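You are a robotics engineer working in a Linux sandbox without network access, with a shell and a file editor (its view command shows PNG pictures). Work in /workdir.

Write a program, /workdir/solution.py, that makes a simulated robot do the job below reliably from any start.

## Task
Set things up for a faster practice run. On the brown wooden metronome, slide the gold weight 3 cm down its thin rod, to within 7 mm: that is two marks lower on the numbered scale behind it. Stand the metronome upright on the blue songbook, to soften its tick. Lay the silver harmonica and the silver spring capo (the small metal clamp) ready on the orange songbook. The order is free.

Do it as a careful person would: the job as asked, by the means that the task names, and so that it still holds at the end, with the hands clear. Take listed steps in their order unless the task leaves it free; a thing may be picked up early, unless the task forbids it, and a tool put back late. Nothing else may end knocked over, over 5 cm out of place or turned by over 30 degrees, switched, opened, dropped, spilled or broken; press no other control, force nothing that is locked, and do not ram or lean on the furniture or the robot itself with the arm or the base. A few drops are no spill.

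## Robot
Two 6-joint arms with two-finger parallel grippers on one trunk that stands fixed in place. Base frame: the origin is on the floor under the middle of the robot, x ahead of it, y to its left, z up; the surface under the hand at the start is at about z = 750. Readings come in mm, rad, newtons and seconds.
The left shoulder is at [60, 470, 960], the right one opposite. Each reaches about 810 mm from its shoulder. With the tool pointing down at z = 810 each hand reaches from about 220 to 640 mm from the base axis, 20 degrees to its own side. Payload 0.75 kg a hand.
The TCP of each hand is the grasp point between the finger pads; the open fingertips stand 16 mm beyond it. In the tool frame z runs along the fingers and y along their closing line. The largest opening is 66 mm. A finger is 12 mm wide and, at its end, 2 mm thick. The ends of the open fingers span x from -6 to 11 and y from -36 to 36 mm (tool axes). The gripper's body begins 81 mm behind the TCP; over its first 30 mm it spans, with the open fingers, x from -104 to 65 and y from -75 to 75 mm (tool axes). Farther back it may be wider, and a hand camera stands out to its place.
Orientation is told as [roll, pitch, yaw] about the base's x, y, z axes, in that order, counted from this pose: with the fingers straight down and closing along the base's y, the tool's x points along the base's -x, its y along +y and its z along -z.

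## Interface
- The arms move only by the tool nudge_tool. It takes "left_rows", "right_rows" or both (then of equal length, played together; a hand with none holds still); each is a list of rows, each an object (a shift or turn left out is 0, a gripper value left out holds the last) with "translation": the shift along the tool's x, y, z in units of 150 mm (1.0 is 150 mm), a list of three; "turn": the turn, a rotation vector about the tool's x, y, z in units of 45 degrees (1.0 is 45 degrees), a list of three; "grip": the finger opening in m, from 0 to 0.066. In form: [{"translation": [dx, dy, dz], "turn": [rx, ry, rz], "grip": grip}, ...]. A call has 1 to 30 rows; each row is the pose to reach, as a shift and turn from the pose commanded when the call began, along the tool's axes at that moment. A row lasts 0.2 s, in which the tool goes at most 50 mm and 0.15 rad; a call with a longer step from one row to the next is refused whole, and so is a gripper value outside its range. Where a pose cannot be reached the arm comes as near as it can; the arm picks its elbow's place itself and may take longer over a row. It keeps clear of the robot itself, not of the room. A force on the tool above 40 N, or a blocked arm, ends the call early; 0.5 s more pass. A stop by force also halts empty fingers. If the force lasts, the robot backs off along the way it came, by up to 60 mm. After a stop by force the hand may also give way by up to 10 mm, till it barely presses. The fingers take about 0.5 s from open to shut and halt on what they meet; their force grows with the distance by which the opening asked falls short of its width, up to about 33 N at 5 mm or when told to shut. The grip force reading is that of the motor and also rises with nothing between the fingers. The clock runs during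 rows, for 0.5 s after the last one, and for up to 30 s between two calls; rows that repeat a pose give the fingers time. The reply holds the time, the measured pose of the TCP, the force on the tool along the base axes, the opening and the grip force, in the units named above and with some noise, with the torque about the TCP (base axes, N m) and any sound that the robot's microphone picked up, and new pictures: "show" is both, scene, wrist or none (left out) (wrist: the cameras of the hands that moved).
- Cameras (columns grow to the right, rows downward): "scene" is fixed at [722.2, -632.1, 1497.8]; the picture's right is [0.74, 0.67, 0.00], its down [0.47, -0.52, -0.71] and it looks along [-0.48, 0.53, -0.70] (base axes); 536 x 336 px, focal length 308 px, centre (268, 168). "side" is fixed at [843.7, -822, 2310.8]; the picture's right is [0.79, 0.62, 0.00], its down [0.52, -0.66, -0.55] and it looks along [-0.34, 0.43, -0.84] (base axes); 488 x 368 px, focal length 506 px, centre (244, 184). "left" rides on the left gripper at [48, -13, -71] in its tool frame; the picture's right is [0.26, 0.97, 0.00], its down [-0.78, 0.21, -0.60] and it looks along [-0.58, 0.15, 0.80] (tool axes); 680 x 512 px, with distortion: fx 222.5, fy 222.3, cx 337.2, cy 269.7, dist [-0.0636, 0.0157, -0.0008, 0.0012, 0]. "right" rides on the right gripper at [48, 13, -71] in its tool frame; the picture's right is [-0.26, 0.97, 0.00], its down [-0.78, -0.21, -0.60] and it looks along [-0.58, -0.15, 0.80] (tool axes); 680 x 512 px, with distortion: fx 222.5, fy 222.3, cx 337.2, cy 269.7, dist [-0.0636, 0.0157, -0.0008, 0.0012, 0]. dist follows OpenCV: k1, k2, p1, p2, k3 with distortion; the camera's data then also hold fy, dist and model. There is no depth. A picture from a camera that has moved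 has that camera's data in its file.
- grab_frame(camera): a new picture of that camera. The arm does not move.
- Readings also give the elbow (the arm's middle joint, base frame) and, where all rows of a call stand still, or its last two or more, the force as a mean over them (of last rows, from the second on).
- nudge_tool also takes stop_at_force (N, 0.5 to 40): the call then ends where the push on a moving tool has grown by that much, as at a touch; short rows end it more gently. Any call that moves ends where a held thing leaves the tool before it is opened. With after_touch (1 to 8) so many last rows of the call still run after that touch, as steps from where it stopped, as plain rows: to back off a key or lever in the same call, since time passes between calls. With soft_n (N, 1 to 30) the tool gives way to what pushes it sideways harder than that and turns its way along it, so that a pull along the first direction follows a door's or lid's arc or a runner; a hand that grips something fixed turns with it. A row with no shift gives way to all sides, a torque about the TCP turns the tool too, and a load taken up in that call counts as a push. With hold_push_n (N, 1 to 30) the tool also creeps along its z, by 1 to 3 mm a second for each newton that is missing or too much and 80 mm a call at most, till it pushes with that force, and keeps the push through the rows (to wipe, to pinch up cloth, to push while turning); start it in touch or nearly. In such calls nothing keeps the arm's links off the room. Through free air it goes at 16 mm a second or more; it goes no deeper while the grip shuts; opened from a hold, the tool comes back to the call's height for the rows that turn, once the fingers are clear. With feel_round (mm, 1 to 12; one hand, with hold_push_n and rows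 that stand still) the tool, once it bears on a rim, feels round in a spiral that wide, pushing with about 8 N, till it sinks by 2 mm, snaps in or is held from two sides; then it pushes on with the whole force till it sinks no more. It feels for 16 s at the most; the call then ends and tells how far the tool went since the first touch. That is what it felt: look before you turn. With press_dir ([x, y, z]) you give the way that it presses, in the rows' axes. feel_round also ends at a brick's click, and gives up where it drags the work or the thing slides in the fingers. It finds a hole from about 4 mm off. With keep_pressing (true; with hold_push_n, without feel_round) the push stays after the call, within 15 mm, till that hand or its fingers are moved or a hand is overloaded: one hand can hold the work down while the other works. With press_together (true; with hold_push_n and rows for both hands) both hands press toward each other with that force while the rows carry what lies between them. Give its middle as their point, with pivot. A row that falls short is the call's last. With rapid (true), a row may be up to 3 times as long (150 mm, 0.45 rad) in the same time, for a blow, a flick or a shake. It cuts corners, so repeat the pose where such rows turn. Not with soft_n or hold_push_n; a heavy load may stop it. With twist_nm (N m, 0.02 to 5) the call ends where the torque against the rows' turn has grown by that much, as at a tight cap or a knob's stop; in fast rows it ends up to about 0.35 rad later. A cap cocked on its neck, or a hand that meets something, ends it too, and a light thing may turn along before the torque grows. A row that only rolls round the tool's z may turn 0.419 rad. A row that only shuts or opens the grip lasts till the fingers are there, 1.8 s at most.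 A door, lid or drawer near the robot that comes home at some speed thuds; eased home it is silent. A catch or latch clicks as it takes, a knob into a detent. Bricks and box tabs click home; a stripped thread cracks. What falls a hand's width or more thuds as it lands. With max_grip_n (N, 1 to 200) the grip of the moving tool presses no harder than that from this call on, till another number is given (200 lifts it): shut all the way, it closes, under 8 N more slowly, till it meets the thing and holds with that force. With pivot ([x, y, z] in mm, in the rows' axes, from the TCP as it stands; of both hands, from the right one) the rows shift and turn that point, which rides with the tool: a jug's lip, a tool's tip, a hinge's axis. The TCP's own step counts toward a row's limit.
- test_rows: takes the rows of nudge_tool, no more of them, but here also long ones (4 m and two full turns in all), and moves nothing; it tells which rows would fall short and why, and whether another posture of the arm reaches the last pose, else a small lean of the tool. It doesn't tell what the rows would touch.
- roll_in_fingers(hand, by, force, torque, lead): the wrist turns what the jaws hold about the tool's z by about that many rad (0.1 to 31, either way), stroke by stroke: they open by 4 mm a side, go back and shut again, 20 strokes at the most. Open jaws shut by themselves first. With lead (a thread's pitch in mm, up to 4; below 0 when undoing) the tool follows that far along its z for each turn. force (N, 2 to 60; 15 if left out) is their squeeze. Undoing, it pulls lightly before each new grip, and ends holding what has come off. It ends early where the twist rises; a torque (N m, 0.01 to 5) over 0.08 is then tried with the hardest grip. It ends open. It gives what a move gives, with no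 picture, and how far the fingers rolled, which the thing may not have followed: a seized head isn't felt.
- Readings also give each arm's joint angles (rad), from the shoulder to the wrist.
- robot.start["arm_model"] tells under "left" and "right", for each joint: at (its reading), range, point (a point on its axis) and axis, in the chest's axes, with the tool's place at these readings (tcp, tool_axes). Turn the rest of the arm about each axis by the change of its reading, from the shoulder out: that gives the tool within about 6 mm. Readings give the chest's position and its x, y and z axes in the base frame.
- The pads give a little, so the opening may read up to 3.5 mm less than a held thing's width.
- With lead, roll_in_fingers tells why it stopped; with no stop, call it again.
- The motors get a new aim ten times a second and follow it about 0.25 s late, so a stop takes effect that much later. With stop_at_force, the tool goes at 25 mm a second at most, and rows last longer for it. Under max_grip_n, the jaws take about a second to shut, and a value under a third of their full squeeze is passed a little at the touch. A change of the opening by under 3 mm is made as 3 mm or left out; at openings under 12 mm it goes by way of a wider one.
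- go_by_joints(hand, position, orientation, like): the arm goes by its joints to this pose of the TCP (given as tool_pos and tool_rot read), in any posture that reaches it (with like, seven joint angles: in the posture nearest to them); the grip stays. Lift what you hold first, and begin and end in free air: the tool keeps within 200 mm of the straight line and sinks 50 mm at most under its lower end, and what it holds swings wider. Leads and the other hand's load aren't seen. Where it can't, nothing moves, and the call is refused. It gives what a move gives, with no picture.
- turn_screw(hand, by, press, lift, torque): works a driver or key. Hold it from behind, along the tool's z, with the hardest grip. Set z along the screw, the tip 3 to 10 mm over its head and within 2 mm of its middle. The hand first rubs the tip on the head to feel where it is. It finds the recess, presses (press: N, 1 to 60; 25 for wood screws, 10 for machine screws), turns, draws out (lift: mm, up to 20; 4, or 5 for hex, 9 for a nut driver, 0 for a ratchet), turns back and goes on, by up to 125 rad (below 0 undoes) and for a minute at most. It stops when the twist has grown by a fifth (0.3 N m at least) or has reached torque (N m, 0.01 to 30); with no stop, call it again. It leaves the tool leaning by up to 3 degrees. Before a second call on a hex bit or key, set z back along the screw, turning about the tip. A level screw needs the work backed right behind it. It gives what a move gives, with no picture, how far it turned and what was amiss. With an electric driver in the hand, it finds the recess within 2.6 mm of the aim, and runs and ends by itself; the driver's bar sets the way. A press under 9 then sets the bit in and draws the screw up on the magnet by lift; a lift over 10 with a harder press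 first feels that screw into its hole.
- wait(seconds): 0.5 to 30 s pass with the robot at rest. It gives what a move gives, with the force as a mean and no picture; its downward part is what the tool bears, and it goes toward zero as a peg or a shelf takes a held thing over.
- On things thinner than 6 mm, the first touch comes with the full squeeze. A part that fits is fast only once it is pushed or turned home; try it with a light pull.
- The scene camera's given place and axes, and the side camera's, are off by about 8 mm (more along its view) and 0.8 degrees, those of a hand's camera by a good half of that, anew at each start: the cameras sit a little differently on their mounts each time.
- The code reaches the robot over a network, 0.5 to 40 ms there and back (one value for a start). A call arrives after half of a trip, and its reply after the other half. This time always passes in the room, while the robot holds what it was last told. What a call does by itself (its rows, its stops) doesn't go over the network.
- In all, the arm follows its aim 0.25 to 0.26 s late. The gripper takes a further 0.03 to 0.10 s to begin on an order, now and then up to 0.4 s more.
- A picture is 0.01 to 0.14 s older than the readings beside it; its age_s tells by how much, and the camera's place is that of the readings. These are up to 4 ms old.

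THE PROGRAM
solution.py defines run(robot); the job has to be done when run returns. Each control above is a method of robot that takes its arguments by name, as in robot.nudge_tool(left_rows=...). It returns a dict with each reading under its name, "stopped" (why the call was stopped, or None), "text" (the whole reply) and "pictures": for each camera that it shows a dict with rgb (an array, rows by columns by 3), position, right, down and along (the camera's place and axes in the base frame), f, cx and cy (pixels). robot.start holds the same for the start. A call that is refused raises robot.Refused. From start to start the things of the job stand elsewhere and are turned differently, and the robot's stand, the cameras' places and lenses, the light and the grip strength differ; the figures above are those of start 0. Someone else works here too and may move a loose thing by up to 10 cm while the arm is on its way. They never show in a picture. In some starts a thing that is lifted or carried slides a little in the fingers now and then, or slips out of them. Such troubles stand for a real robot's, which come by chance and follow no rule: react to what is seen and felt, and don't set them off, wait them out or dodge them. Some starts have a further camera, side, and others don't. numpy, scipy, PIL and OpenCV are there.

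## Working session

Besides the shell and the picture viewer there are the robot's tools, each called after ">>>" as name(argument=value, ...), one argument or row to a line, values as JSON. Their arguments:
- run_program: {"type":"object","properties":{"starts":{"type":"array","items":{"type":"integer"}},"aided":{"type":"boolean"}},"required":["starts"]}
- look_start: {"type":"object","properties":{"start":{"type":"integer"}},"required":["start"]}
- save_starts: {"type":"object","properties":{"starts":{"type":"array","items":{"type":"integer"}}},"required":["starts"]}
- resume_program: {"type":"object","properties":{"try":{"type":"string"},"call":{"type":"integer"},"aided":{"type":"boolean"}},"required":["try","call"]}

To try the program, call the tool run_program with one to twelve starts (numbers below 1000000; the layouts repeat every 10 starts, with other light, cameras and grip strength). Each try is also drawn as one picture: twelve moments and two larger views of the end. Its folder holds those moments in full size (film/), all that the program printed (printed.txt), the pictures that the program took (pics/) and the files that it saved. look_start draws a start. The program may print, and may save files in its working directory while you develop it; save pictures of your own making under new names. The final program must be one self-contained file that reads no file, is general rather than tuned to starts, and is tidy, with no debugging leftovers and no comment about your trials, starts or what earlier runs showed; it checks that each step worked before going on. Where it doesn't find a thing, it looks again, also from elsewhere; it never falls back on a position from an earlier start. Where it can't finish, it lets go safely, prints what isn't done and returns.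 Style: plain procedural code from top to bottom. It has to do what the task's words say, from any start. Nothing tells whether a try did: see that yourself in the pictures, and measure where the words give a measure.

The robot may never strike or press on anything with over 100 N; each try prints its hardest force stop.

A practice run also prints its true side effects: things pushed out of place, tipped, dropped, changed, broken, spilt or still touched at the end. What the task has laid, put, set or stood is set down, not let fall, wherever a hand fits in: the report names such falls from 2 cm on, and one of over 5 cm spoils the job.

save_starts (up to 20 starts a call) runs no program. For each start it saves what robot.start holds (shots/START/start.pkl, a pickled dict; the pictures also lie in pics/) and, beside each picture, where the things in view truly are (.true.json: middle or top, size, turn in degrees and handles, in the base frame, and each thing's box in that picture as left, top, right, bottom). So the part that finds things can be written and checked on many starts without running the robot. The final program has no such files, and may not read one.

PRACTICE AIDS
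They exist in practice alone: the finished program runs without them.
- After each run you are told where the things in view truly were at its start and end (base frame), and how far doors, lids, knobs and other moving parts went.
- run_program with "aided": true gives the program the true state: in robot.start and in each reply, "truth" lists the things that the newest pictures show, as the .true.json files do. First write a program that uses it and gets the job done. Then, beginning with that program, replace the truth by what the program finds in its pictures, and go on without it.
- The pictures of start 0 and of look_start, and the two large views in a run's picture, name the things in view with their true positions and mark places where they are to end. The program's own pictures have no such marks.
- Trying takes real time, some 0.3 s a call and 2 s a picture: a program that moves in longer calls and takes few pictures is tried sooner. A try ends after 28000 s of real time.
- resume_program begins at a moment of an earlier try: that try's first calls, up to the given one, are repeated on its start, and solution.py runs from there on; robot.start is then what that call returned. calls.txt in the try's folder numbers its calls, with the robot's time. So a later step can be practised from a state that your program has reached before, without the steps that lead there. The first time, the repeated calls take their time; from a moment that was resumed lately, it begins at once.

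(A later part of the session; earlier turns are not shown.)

>>> run_program(
  starts=[0,3,6,7,9],
  aided=true,
)

```text
start 0: the program crashed; ended at 7 s after 5 calls; force stops 0; side effects: none; picture: runs/005_start0/film.png
truly, at the start (base frame, mm): harmonica middle [469.0, -384.0, 760.0], turned 39.0 degrees; songbook middle [440.0, -120.0, 756.0], turned -90.0 degrees; metronome weight middle [329.0, 340.0, 893.0], slid to -0.0 (shut -45.0, open 15.0); metronome middle [356.0, 350.0, 861.0], turned -69.0 degrees; songbook middle [453.0, 66.0, 756.0], turned -83.0 degrees; ukulele capo middle [344.0, -355.0, 755.0], turned -165.0 degrees; metronome winding key middle [388.0, 287.0, 800.0], turned to 0.0 degrees (shut 0.0, open 2880.0); metronome pendulum middle [329.0, 340.0, 779.0], turned to 0.0 degrees (shut -32.0, open 32.0); spruce ukulele a string middle [673.0, -97.0, 816.0], slid to 0.0 (shut 0.0, open 3.0); capo lever middle [320.0, -368.0, 755.0], turned to 0.0 degrees (shut 0.0, open -24.0); spruce ukulele e string middle [684.0, -97.0, 816.0], slid to 0.0 (shut 0.0, open 3.0); spruce ukulele c string middle [695.0, -97.0, 816.0], slid to 0.0 (shut 0.0, open 3.0); spruce ukulele g string middle [706.0, -97.0, 816.0], slid to 0.0 (shut 0.0, open 3.0); spruce ukulele middle [690.0, -89.0, 787.0], turned 180.0 degrees
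truly, at the end (base frame, mm): harmonica middle [469.0, -384.0, 760.0], turned 39.0 degrees; songbook middle [440.0, -120.0, 756.0], turned -90.0 degrees; metronome weight middle [329.0, 340.0, 893.0], slid to -0.0 (shut -45.0, open 15.0); metronome middle [356.0, 350.0, 861.0], turned -69.0 degrees; songbook middle [453.0, 66.0, 756.0], turned -83.0 degrees; ukulele capo middle [344.0, -355.0, 755.0], turned -165.0 degrees; metronome winding key middle [388.0, 287.0, 800.0], turned to 0.0 degrees (shut 0.0, open 2880.0); metronome pendulum middle [329.0, 340.0, 779.0], turned to 0.0 degrees (shut -32.0, open 32.0); capo lever middle [320.0, -368.0, 755.0], turned to 0.0 degrees (shut 0.0, open -24.0); spruce ukulele e string tuning peg middle [648.0, -361.0, 765.0], turned to 0.0 degrees (shut 0.0, open 360.0)
truly, parts that move: metronome weight slides from -45 (shut) to 15 (open) mm: -0 at the start, -0 to -0 on the way, -0 at the end; metronome winding key turns from 0 (shut) to 2880 (open) degrees: 0 at the start, 0 to 0 on the way, 0 at the end; metronome pendulum turns from -32 (shut) to 32 (open) degrees: 0 at the start, 0 to 0 on the way, 0 at the end; spruce ukulele a string slides from 0 (shut) to 3 (open) mm: 0 at the start, 0 to 0 on the way, 0 at the end; capo lever turns from 0 (shut) to -24 (open) degrees: 0 at the start, 0 to 0 on the way, 0 at the end; spruce ukulele e string slides from 0 (shut) to 3 (open) mm: 0 at the start, 0 to 0 on the way, 0 at the end; spruce ukulele c string slides from 0 (shut) to 3 (open) mm: 0 at the start, 0 to 0 on the way, 0 at the end; spruce ukulele g string slides from 0 (shut) to 3 (open) mm: 0 at the start, 0 to 0 on the way, 0 at the end
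Traceback (most recent call last):
  File "solution.py", line 478, in run
    swing(job,h,np.array([400,s*220,1060.]),tool_axes(0),rest=1); look(job,h)
                                                                  ~~~~^^^^^^^
  File "solution.py", line 425, in look
    view = make_view(job["reply"], hand)
  File "solution.py", line 262, in make_view
    position, axes = read_pose(reply, hand)
                     ~~~~~~~~~^^^^^^^^^^^^^
  File "solution.py", line 92, in read_pose
    axes = Rotation.from_euler("xyz", reply[hand + "_tool_rot"]).as_matrix() @ FINGERS_DOWN
                                      ~~~~~^^^^^^^^^^^^^^^^^^^^
KeyError: 'left_tool_rot'

start 3: the program crashed; ended at 6 s after 5 calls; force stops 0; side effects: none; picture: runs/005_start3/film.png
truly, at the start (base frame, mm): harmonica middle [395.0, -390.0, 760.0], turned 94.0 degrees; songbook middle [356.0, -142.0, 756.0], turned -99.0 degrees; metronome weight middle [358.0, 307.0, 893.0], slid to -0.0 (shut -45.0, open 15.0); metronome middle [330.0, 299.0, 861.0], turned 106.0 degrees; songbook middle [384.0, 42.0, 756.0], turned -91.0 degrees; ukulele capo middle [304.0, -424.0, 755.0], turned 54.0 degrees; spruce ukulele a string middle [623.0, -147.0, 816.0], slid to 0.0 (shut 0.0, open 3.0); metronome pendulum middle [358.0, 307.0, 779.0], turned to -0.0 degrees (shut -32.0, open 32.0); capo lever middle [314.0, -398.0, 755.0], turned to 0.0 degrees (shut 0.0, open -24.0); spruce ukulele e string middle [634.0, -147.0, 816.0], slid to 0.0 (shut 0.0, open 3.0); spruce ukulele c string middle [645.0, -147.0, 816.0], slid to 0.0 (shut 0.0, open 3.0); metronome winding key middle [303.0, 364.0, 800.0], turned to 0.0 degrees (shut 0.0, open 2880.0); spruce ukulele g string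 middle [656.0, -147.0, 816.0], slid to 0.0 (shut 0.0, open 3.0); spruce ukulele a string tuning peg middle [598.0, -377.0, 774.0], turned to 0.0 degrees (shut 0.0, open 360.0); spruce ukulele middle [640.0, -139.0, 787.0], turned 180.0 degrees; spruce ukulele e string tuning peg middle [598.0, -411.0, 765.0], turned to 0.0 degrees (shut 0.0, open 360.0)
truly, at the end (base frame, mm): harmonica middle [395.0, -390.0, 760.0], turned 94.0 degrees; songbook middle [356.0, -142.0, 756.0], turned -99.0 degrees; metronome weight middle [358.0, 307.0, 893.0], slid to -0.0 (shut -45.0, open 15.0); metronome middle [330.0, 299.0, 861.0], turned 106.0 degrees; songbook middle [384.0, 42.0, 756.0], turned -91.0 degrees; ukulele capo middle [304.0, -424.0, 755.0], turned 54.0 degrees; metronome pendulum middle [358.0, 307.0, 779.0], turned to -0.0 degrees (shut -32.0, open 32.0); capo lever middle [314.0, -398.0, 755.0], turned to 0.0 degrees (shut 0.0, open -24.0); metronome winding key middle [303.0, 364.0, 800.0], turned to 0.0 degrees (shut 0.0, open 2880.0); spruce ukulele a string tuning peg middle [598.0, -377.0, 774.0], turned to 0.0 degrees (shut 0.0, open 360.0); spruce ukulele e string tuning peg middle [598.0, -411.0, 765.0], turned to 0.0 degrees (shut 0.0, open 360.0); spruce ukulele middle [640.0, -139.0, 787.0], turned 180.0 degrees
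truly, parts that move: metronome weight slides from -45 (shut) to 15 (open) mm: -0 at the start, -0 to -0 on the way, -0 at the end; spruce ukulele a string slides from 0 (shut) to 3 (open) mm: 0 at the start, 0 to 0 on the way, 0 at the end; metronome pendulum turns from -32 (shut) to 32 (open) degrees: -0 at the start, -0 to -0 on the way, -0 at the end; capo lever turns from 0 (shut) to -24 (open) degrees: 0 at the start, 0 to 0 on the way, 0 at the end; spruce ukulele e string slides from 0 (shut) to 3 (open) mm: 0 at the start, 0 to 0 on the way, 0 at the end; spruce ukulele c string slides from 0 (shut) to 3 (open) mm: 0 at the start, 0 to 0 on the way, 0 at the end; metronome winding key turns from 0 (shut) to 2880 (open) degrees: 0 at the start, 0 to 0 on the way, 0 at the end; spruce ukulele g string slides from 0 (shut) to 3 (open) mm: 0 at the start, 0 to 0 on the way, 0 at the end
Traceback (most recent call last):
  File "solution.py", line 478, in run
    swing(job,h,np.array([400,s*220,1060.]),tool_axes(0),rest=1); look(job,h)
                                                                  ~~~~^^^^^^^
  File "solution.py", line 425, in look
    view = make_view(job["reply"], hand)
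  File "solution.py", line 262, in make_view
    position, axes = read_pose(reply, hand)
                     ~~~~~~~~~^^^^^^^^^^^^^
  File "solution.py", line 92, in read_pose
    axes = Rotation.from_euler("xyz", reply[hand + "_tool_rot"]).as_matrix() @ FINGERS_DOWN
                                      ~~~~~^^^^^^^^^^^^^^^^^^^^
KeyError: 'left_tool_rot'

start 6: the program crashed; ended at 7 s after 5 calls; force stops 0; side effects: none; picture: runs/005_start6/film.png
truly, at the start (base frame, mm): harmonica middle [474.0, -321.0, 760.0], turned -60.0 degrees; songbook middle [355.0, -156.0, 756.0], turned -95.0 degrees; metronome middle [475.0, 277.0, 861.0], turned -90.0 degrees; songbook middle [411.0, 63.0, 756.0], turned 98.0 degrees; ukulele capo middle [336.0, -420.0, 755.0], turned 39.0 degrees; metronome winding key middle [483.0, 207.0, 800.0], turned to 0.0 degrees (shut 0.0, open 2880.0); spruce ukulele a string middle [623.0, -147.0, 816.0], slid to 0.0 (shut 0.0, open 3.0); spruce ukulele e string middle [634.0, -147.0, 816.0], slid to 0.0 (shut 0.0, open 3.0); capo lever middle [353.0, -398.0, 755.0], turned to 0.0 degrees (shut 0.0, open -24.0); spruce ukulele c string middle [645.0, -147.0, 816.0], slid to 0.0 (shut 0.0, open 3.0); spruce ukulele g string middle [656.0, -147.0, 816.0], slid to 0.0 (shut 0.0, open 3.0); spruce ukulele middle [640.0, -139.0, 787.0], turned 180.0 degrees; spruce ukulele a string tuning peg middle [598.0, -377.0, 774.0], turned to 0.0 degrees (shut 0.0, open 360.0)
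truly, at the end (base frame, mm): harmonica middle [474.0, -321.0, 760.0], turned -60.0 degrees; songbook middle [355.0, -156.0, 756.0], turned -95.0 degrees; metronome weight middle [446.0, 277.0, 893.0], slid to -0.0 (shut -45.0, open 15.0); metronome middle [475.0, 277.0, 861.0], turned -90.0 degrees; songbook middle [411.0, 63.0, 756.0], turned 98.0 degrees; ukulele capo middle [336.0, -420.0, 755.0], turned 39.0 degrees; metronome winding key middle [483.0, 207.0, 800.0], turned to 0.0 degrees (shut 0.0, open 2880.0); metronome pendulum middle [446.0, 277.0, 779.0], turned to -0.0 degrees (shut -32.0, open 32.0); capo lever middle [353.0, -398.0, 755.0], turned to 0.0 degrees (shut 0.0, open -24.0); spruce ukulele a string tuning peg middle [598.0, -377.0, 774.0], turned to 0.0 degrees (shut 0.0, open 360.0); instrument cleaner spray middle [650.0, 480.0, 862.0], turned -78.0 degrees; spruce ukulele middle [640.0, -139.0, 787.0], turned 180.0 degrees
truly, parts that move: metronome winding key turns from 0 (shut) to 2880 (open) degrees: 0 at the start, 0 to 0 on the way, 0 at the end; spruce ukulele a string slides from 0 (shut) to 3 (open) mm: 0 at the start, 0 to 0 on the way, 0 at the end; spruce ukulele e string slides from 0 (shut) to 3 (open) mm: 0 at the start, 0 to 0 on the way, 0 at the end; capo lever turns from 0 (shut) to -24 (open) degrees: 0 at the start, 0 to 0 on the way, 0 at the end; spruce ukulele c string slides from 0 (shut) to 3 (open) mm: 0 at the start, 0 to 0 on the way, 0 at the end; spruce ukulele g string slides from 0 (shut) to 3 (open) mm: 0 at the start, 0 to 0 on the way, 0 at the end; spruce ukulele a string tuning peg turns from 0 (shut) to 360 (open) degrees: 0 at the start, 0 to 0 on the way, 0 at the end; spruce ukulele e string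 tuning peg turns from 0 (shut) to 360 (open) degrees: 0 at the start, 0 to 0 on the way, 0 at the end
Traceback (most recent call last):
  File "solution.py", line 478, in run
    swing(job,h,np.array([400,s*220,1060.]),tool_axes(0),rest=1); look(job,h)
                                                                  ~~~~^^^^^^^
  File "solution.py", line 425, in look
    view = make_view(job["reply"], hand)
  File "solution.py", line 262, in make_view
    position, axes = read_pose(reply, hand)
                     ~~~~~~~~~^^^^^^^^^^^^^
  File "solution.py", line 92, in read_pose
    axes = Rotation.from_euler("xyz", reply[hand + "_tool_rot"]).as_matrix() @ FINGERS_DOWN
                                      ~~~~~^^^^^^^^^^^^^^^^^^^^
KeyError: 'left_tool_rot'

start 7: the program crashed; ended at 7 s after 5 calls; force stops 0; side effects: none; picture: runs/005_start7/film.png
truly, at the start (base frame, mm): harmonica middle [364.0, -372.0, 760.0], turned 38.0 degrees; songbook middle [440.0, -120.0, 756.0], turned -90.0 degrees; metronome weight middle [426.0, 314.0, 893.0], slid to -0.0 (shut -45.0, open 15.0); metronome middle [451.0, 299.0, 861.0], turned -121.0 degrees; songbook middle [397.0, 87.0, 756.0], turned 115.0 degrees; ukulele capo middle [346.0, -270.0, 755.0], turned -80.0 degrees; metronome winding key middle [423.0, 235.0, 800.0], turned to 0.0 degrees (shut 0.0, open 2880.0); metronome pendulum middle [427.0, 314.0, 779.0], turned to -0.0 degrees (shut -32.0, open 32.0); capo lever middle [357.0, -296.0, 755.0], turned to 0.0 degrees (shut 0.0, open -24.0)
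truly, at the end (base frame, mm): harmonica middle [364.0, -372.0, 760.0], turned 38.0 degrees; songbook middle [440.0, -120.0, 756.0], turned -90.0 degrees; metronome weight middle [426.0, 314.0, 893.0], slid to -0.0 (shut -45.0, open 15.0); metronome middle [451.0, 299.0, 861.0], turned -121.0 degrees; songbook middle [397.0, 87.0, 756.0], turned 115.0 degrees; ukulele capo middle [346.0, -270.0, 755.0], turned -80.0 degrees; metronome winding key middle [423.0, 235.0, 800.0], turned to 0.0 degrees (shut 0.0, open 2880.0); metronome pendulum middle [427.0, 314.0, 779.0], turned to -0.0 degrees (shut -32.0, open 32.0); capo lever middle [357.0, -296.0, 755.0], turned to 0.0 degrees (shut 0.0, open -24.0); spruce ukulele e string tuning peg middle [648.0, -361.0, 765.0], turned to 0.0 degrees (shut 0.0, open 360.0); spruce ukulele middle [690.0, -89.0, 787.0], turned 180.0 degrees; spruce ukulele a string tuning peg middle [648.0, -327.0, 774.0], turned to 0.0 degrees (shut 0.0, open 360.0)
truly, parts that move: metronome weight slides from -45 (shut) to 15 (open) mm: -0 at the start, -0 to -0 on the way, -0 at the end; metronome winding key turns from 0 (shut) to 2880 (open) degrees: 0 at the start, 0 to 0 on the way, 0 at the end; metronome pendulum turns from -32 (shut) to 32 (open) degrees: -0 at the start, -0 to -0 on the way, -0 at the end; capo lever turns from 0 (shut) to -24 (open) degrees: 0 at the start, 0 to 0 on the way, 0 at the end; spruce ukulele e string tuning peg turns from 0 (shut) to 360 (open) degrees: 0 at the start, 0 to 0 on the way, 0 at the end; spruce ukulele a string tuning peg turns from 0 (shut) to 360 (open) degrees: 0 at the start, 0 to 0 on the way, 0 at the end
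Traceback (most recent call last):
  File "solution.py", line 478, in run
    swing(job,h,np.array([400,s*220,1060.]),tool_axes(0),rest=1); look(job,h)
                                                                  ~~~~^^^^^^^
  File "solution.py", line 425, in look
    view = make_view(job["reply"], hand)
  File "solution.py", line 262, in make_view
    position, axes = read_pose(reply, hand)
                     ~~~~~~~~~^^^^^^^^^^^^^
  File "solution.py", line 92, in read_pose
    axes = Rotation.from_euler("xyz", reply[hand + "_tool_rot"]).as_matrix() @ FINGERS_DOWN
                                      ~~~~~^^^^^^^^^^^^^^^^^^^^
KeyError: 'left_tool_rot'

start 9: the program crashed; ended at 6 s after 5 calls; force stops 0; side effects: none; picture: runs/005_start9/film.png
truly, at the start (base frame, mm): harmonica middle [401.0, -328.0, 760.0], turned 89.0 degrees; songbook middle [466.0, -142.0, 756.0], turned 4.0 degrees; metronome weight middle [369.0, 336.0, 893.0], slid to -0.0 (shut -45.0, open 15.0); metronome middle [397.0, 328.0, 861.0], turned -106.0 degrees; songbook middle [464.0, 69.0, 756.0], turned -83.0 degrees; ukulele capo middle [331.0, -356.0, 755.0], turned -77.0 degrees; metronome winding key middle [386.0, 258.0, 800.0], turned to 0.0 degrees (shut 0.0, open 2880.0); metronome pendulum middle [369.0, 336.0, 779.0], turned to -0.0 degrees (shut -32.0, open 32.0); capo lever middle [343.0, -382.0, 755.0], turned to 0.0 degrees (shut 0.0, open -24.0); spruce ukulele a string middle [673.0, -97.0, 816.0], slid to 0.0 (shut 0.0, open 3.0); spruce ukulele e string middle [684.0, -97.0, 816.0], slid to 0.0 (shut 0.0, open 3.0); spruce ukulele c string middle [695.0, -97.0, 816.0], slid to 0.0 (shut 0.0, open 3.0); spruce ukulele g string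 middle [706.0, -97.0, 816.0], slid to 0.0 (shut 0.0, open 3.0); spruce ukulele a string tuning peg middle [648.0, -327.0, 774.0], turned to 0.0 degrees (shut 0.0, open 360.0); spruce ukulele middle [690.0, -89.0, 787.0], turned 180.0 degrees
truly, at the end (base frame, mm): harmonica middle [401.0, -328.0, 760.0], turned 89.0 degrees; songbook middle [466.0, -142.0, 756.0], turned 4.0 degrees; metronome weight middle [369.0, 336.0, 893.0], slid to -0.0 (shut -45.0, open 15.0); metronome middle [397.0, 328.0, 861.0], turned -106.0 degrees; songbook middle [464.0, 69.0, 756.0], turned -83.0 degrees; ukulele capo middle [331.0, -356.0, 755.0], turned -77.0 degrees; metronome winding key middle [386.0, 258.0, 800.0], turned to 0.0 degrees (shut 0.0, open 2880.0); metronome pendulum middle [369.0, 336.0, 779.0], turned to -0.0 degrees (shut -32.0, open 32.0); capo lever middle [343.0, -382.0, 755.0], turned to 0.0 degrees (shut 0.0, open -24.0); spruce ukulele e string tuning peg middle [648.0, -361.0, 765.0], turned to 0.0 degrees (shut 0.0, open 360.0); spruce ukulele middle [690.0, -89.0, 787.0], turned 180.0 degrees; spruce ukulele a string tuning peg middle [648.0, -327.0, 774.0], turned to 0.0 degrees (shut 0.0, open 360.0)
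truly, parts that move: metronome weight slides from -45 (shut) to 15 (open) mm: -0 at the start, -0 to -0 on the way, -0 at the end; metronome winding key turns from 0 (shut) to 2880 (open) degrees: 0 at the start, 0 to 0 on the way, 0 at the end; metronome pendulum turns from -32 (shut) to 32 (open) degrees: -0 at the start, -0 to -0 on the way, -0 at the end; capo lever turns from 0 (shut) to -24 (open) degrees: 0 at the start, 0 to 0 on the way, 0 at the end; spruce ukulele a string slides from 0 (shut) to 3 (open) mm: 0 at the start, 0 to 0 on the way, 0 at the end; spruce ukulele e string slides from 0 (shut) to 3 (open) mm: 0 at the start, 0 to 0 on the way, 0 at the end; spruce ukulele c string slides from 0 (shut) to 3 (open) mm: 0 at the start, 0 to 0 on the way, 0 at the end; spruce ukulele g string slides from 0 (shut) to 3 (open) mm: 0 at the start, 0 to 0 on the way, 0 at the end
Traceback (most recent call last):
  File "solution.py", line 478, in run
    swing(job,h,np.array([400,s*220,1060.]),tool_axes(0),rest=1); look(job,h)
                                                                  ~~~~^^^^^^^
  File "solution.py", line 425, in look
    view = make_view(job["reply"], hand)
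  File "solution.py", line 262, in make_view
    position, axes = read_pose(reply, hand)
                     ~~~~~~~~~^^^^^^^^^^^^^
  File "solution.py", line 92, in read_pose
    axes = Rotation.from_euler("xyz", reply[hand + "_tool_rot"]).as_matrix() @ FINGERS_DOWN
                                      ~~~~~^^^^^^^^^^^^^^^^^^^^
KeyError: 'left_tool_rot'
```

```bash
cd /workdir/dev; ls -la; cat p1_arm.py
```

```text
total 3764
drwxr-xr-x 2 agent agent    4096 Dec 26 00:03 .
drwxr-xr-x 8 agent agent    4096 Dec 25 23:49 ..
-rw-r--r-- 1 agent agent    3008 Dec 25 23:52 base.py
-rw-r--r-- 1 agent agent 3753202 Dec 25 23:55 cal1.pkl
-rw-r--r-- 1 agent agent    1688 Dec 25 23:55 cal1.py
-rw-r--r-- 1 agent agent    2257 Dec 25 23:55 cal2.py
-rw-r--r-- 1 agent agent    1784 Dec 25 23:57 cal3.py
-rw-r--r-- 1 agent agent     538 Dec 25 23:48 cams.py
-rw-r--r-- 1 agent agent    1792 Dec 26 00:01 fing.py
-rw-r--r-- 1 agent agent    3171 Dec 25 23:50 fitm.py
-rw-r--r-- 1 agent agent    1079 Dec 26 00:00 fr1.py
-rw-r--r-- 1 agent agent    1254 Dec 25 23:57 kin.py
-rw-r--r-- 1 agent agent    1135 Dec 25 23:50 lg.py
-rw-r--r-- 1 agent agent     663 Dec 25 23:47 mont.py
-rw-r--r-- 1 agent agent    7311 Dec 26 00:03 p1_arm.py
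-rw-r--r-- 1 agent agent    3071 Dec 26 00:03 p2_shapes.py
-rw-r--r-- 1 agent agent    9919 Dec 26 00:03 p3_see.py
-rw-r--r-- 1 agent agent    1113 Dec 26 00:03 rec.py
-rw-r--r-- 1 agent agent     736 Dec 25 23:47 summ.py
-rw-r--r-- 1 agent agent    6620 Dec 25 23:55 vis0.py
-rw-r--r-- 1 agent agent    1710 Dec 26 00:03 x1.py
import cv2
import numpy as np
from scipy.spatial.transform import Rotation

# Lengths are in mm, angles in rad; positions are in the base frame unless said otherwise.
HANDS = ("left", "right")
SIDE = {"left": 1, "right": -1}
UP = np.array([0.0, 0.0, 1.0])
FINGERS_DOWN = np.diag([-1.0, 1.0, -1.0])
TABLE_Z = 750.0
TRAVEL_Z = 1030.0
OPEN = 66.0
FINGERTIP = np.array([3.5, 0.0, 16.0])

UPPER_ARM, ELBOW_SET, FOREARM, WRIST_TO_TCP = 300.0, 60.0, 300.0, 200.0
JOINT_LOW = np.array([-2.9, -1.6, 0.55, -2.9, 0.3, -2.95])
JOINT_HIGH = np.array([2.9, 1.15, 2.9, 2.9, 2.12, 2.95])
# How far a joint's command runs ahead of the joint while it turns backward or forward.
LEAD_BACK = np.array([-3.0, -29.0, -17.0, -3.0, -3.0, -4.0]) / 1000
LEAD_FORWARD = np.array([3.0, -3.0, 0.0, 3.0, 4.0, 5.0]) / 1000


# ---------------------------------------------------------------- geometry

def turn(vector):
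    return cv2.Rodrigues(np.asarray(vector, float))[0]


def turn_vector(matrix):
    return Rotation.from_matrix(matrix).as_rotvec()


def about_z(angle):
    c, s = np.cos(angle), np.sin(angle)
    return np.array([[c, -s, 0], [s, c, 0], [0, 0, 1.0]])


def about_y(angle):
    c, s = np.cos(angle), np.sin(angle)
    return np.array([[c, 0, s], [0, 1.0, 0], [-s, 0, c]])


def wrap(angle, period=2 * np.pi):
    return (angle + period / 2) % period - period / 2


def tool_axes(heading, lean=0.0):
    """Fingers down, leaning toward the heading; the camera sits behind them."""
    return about_z(heading) @ about_y(-lean) @ FINGERS_DOWN


def to_base(pose, points):
    """Points of a thing whose pose is (x, y, z of its foot, yaw), in the base frame."""
    return np.asarray(points, float) @ about_z(pose[3]).T + pose[:3]


def to_own(pose, points):
    return (np.asarray(points, float) - pose[:3]) @ about_z(pose[3])


# ---------------------------------------------------------------- arms

def shoulder(hand):
    return np.array([60.0, 470.0 * SIDE[hand], 960.0])


def forward(hand, q):
    """The TCP's position and axes at the six joint angles q."""
    s = -SIDE[hand]
    waist = about_z(s * q[0])
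    forearm = waist @ about_y(q[1] + q[2])
    axes = forearm @ about_z(s * q[3]) @ about_y(q[4]) @ about_z(s * q[5])
    elbow = shoulder(hand) + waist @ about_y(q[1]) @ [ELBOW_SET, 0, UPPER_ARM]
    return elbow + FOREARM * forearm[:, 2] + WRIST_TO_TCP * axes[:, 2], axes


def inverse(hand, position, axes):
    """Joint angles for a pose of the TCP, with the elbow up and the wrist bent down."""
    s = -SIDE[hand]
    wrist = position - WRIST_TO_TCP * axes[:, 2] - shoulder(hand)
    upper, kink = np.hypot(ELBOW_SET, UPPER_ARM), np.arctan2(ELBOW_SET, UPPER_ARM)
    bend = np.arccos(np.clip((wrist @ wrist - upper**2 - FOREARM**2) / (2 * upper * FOREARM), -1, 1))
    waist = np.arctan2(wrist[1], wrist[0])
    lift = (np.arctan2(np.hypot(wrist[0], wrist[1]), wrist[2])
            - np.arctan2(FOREARM * np.sin(bend), upper + FOREARM * np.cos(bend)))
    m = (about_z(waist) @ about_y(lift + bend)).T @ axes
    return np.array([s * waist, lift - kink, bend + kink, s * np.arctan2(m[1, 2], m[0, 2]),
                     np.arccos(np.clip(m[2, 2], -1, 1)), s * np.arctan2(m[2, 1], -m[2, 0])])


def read_pose(reply, hand):
    axes = Rotation.from_euler("xyz", reply[hand + "_tool_rot"]).as_matrix() @ FINGERS_DOWN
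    return np.array(reply[hand + "_tool_pos"], float), axes


def read_joints(reply, hand):
    return inverse(hand, *read_pose(reply, hand))


def tool_pose(job, hand):
    """Where the TCP truly is: the readings, corrected by the calibration."""
    return forward(hand, read_joints(job["reply"], hand) + job["cal"][hand][:6])


def joints_for(job, hand, position, axes):
    return inverse(hand, position, axes) - job["cal"][hand][:6]


def margin(path):
    """How far the joints stay from their limits along a path; below 0 it cannot be followed."""
    path = np.atleast_2d(path)
    if len(path) > 1 and np.abs(np.diff(path, axis=0)).max() > 1.0:
        return -1.0
    return min((path - JOINT_LOW).min(), (JOINT_HIGH - path).min())


def straight_path(job, hand, start, goal, step=25.0, spin=None):
    """Joint angles along a straight line between two poses."""
    (p0, r0), (p1, r1) = start, goal
    spin = turn_vector(r1 @ r0.T) if spin is None else spin
    count = int(np.ceil(max(np.linalg.norm(p1 - p0) / step, np.linalg.norm(spin) / (0.004 * step), 1)))
    return np.array([joints_for(job, hand, p0 + u * (p1 - p0), turn(u * spin) @ r0)
                     for u in np.arange(1, count + 1) / count])


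def play(job, hand, path, grip=None, rest=0, **options):
    """Follow a path of joint angles, leading each joint by its friction. False if it was stopped."""
    for first in range(0, len(path), 20):
        part = path[first:first + 20]
        before = read_joints(job["reply"], hand)
        lead, last = job["lead"][hand], before
        origin, axes = forward(hand, before + lead)
        rows = []
        for q in part:
            lead = lead + np.clip(np.clip(lead + 3 * (q - last), LEAD_BACK, LEAD_FORWARD) - lead, -0.014, 0.014)
            last = q
            p, r = forward(hand, q + lead)
            rows.append({"translation": (axes.T @ (p - origin) / 150).tolist(),
                         "turn": (turn_vector(axes.T @ r) / (np.pi / 4)).tolist()})
        if first + 20 >= len(path):
            rows += [dict(rows[-1]) for _ in range(rest)]
        if grip is not None:
            rows[0]["grip"] = grip / 1000
        job["reply"] = job["robot"].nudge_tool(**{hand + "_rows": rows}, **options)
        after = read_joints(job["reply"], hand)
        job["lead"][hand] = np.clip(lead + last - after, LEAD_BACK, LEAD_FORWARD)
        if job["reply"]["stopped"]:
            return False
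    return True


def glide(job, hand, position, axes=None, step=25.0, within=None, **options):
    """Move in a straight line; with `within`, correct until the TCP is that near. False if it fails."""
    axes = tool_pose(job, hand)[1] if axes is None else axes
    for _ in range(4):
        path = straight_path(job, hand, tool_pose(job, hand), (position, axes), step)
        if margin(path[-1]) < -0.05 or margin(path) < -0.3 or not play(job, hand, path, **options):
            return False
        if within is None or np.linalg.norm(tool_pose(job, hand)[0] - position) < within:
            break
    return True


def swing(job, hand, position, axes, **options):
    """Move through free air with all joints turning evenly."""
    start, goal = read_joints(job["reply"], hand), joints_for(job, hand, position, axes)
    if margin(goal) < -0.05:
        return False
    poses = [forward(hand, start + u * (goal - start)) for u in np.linspace(0, 1, 21)]
    pace = max(max(np.linalg.norm(p1 - p0) / 35, np.linalg.norm(turn_vector(r1 @ r0.T)) / 0.11)
               for (p0, r0), (p1, r1) in zip(poses, poses[1:]))
    count = max(int(np.ceil(20 * pace)), 1)
    return play(job, hand, start + np.outer(np.arange(1, count + 1) / count, goal - start), **options)


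def set_grip(job, hand, width, **options):
    """Open or shut the fingers in place and return the opening that they reach."""
    job["reply"] = job["robot"].nudge_tool(**{hand + "_rows": [{"grip": width / 1000}, {}, {}]}, **options)
    return job["reply"][hand + "_grip_width"]
```

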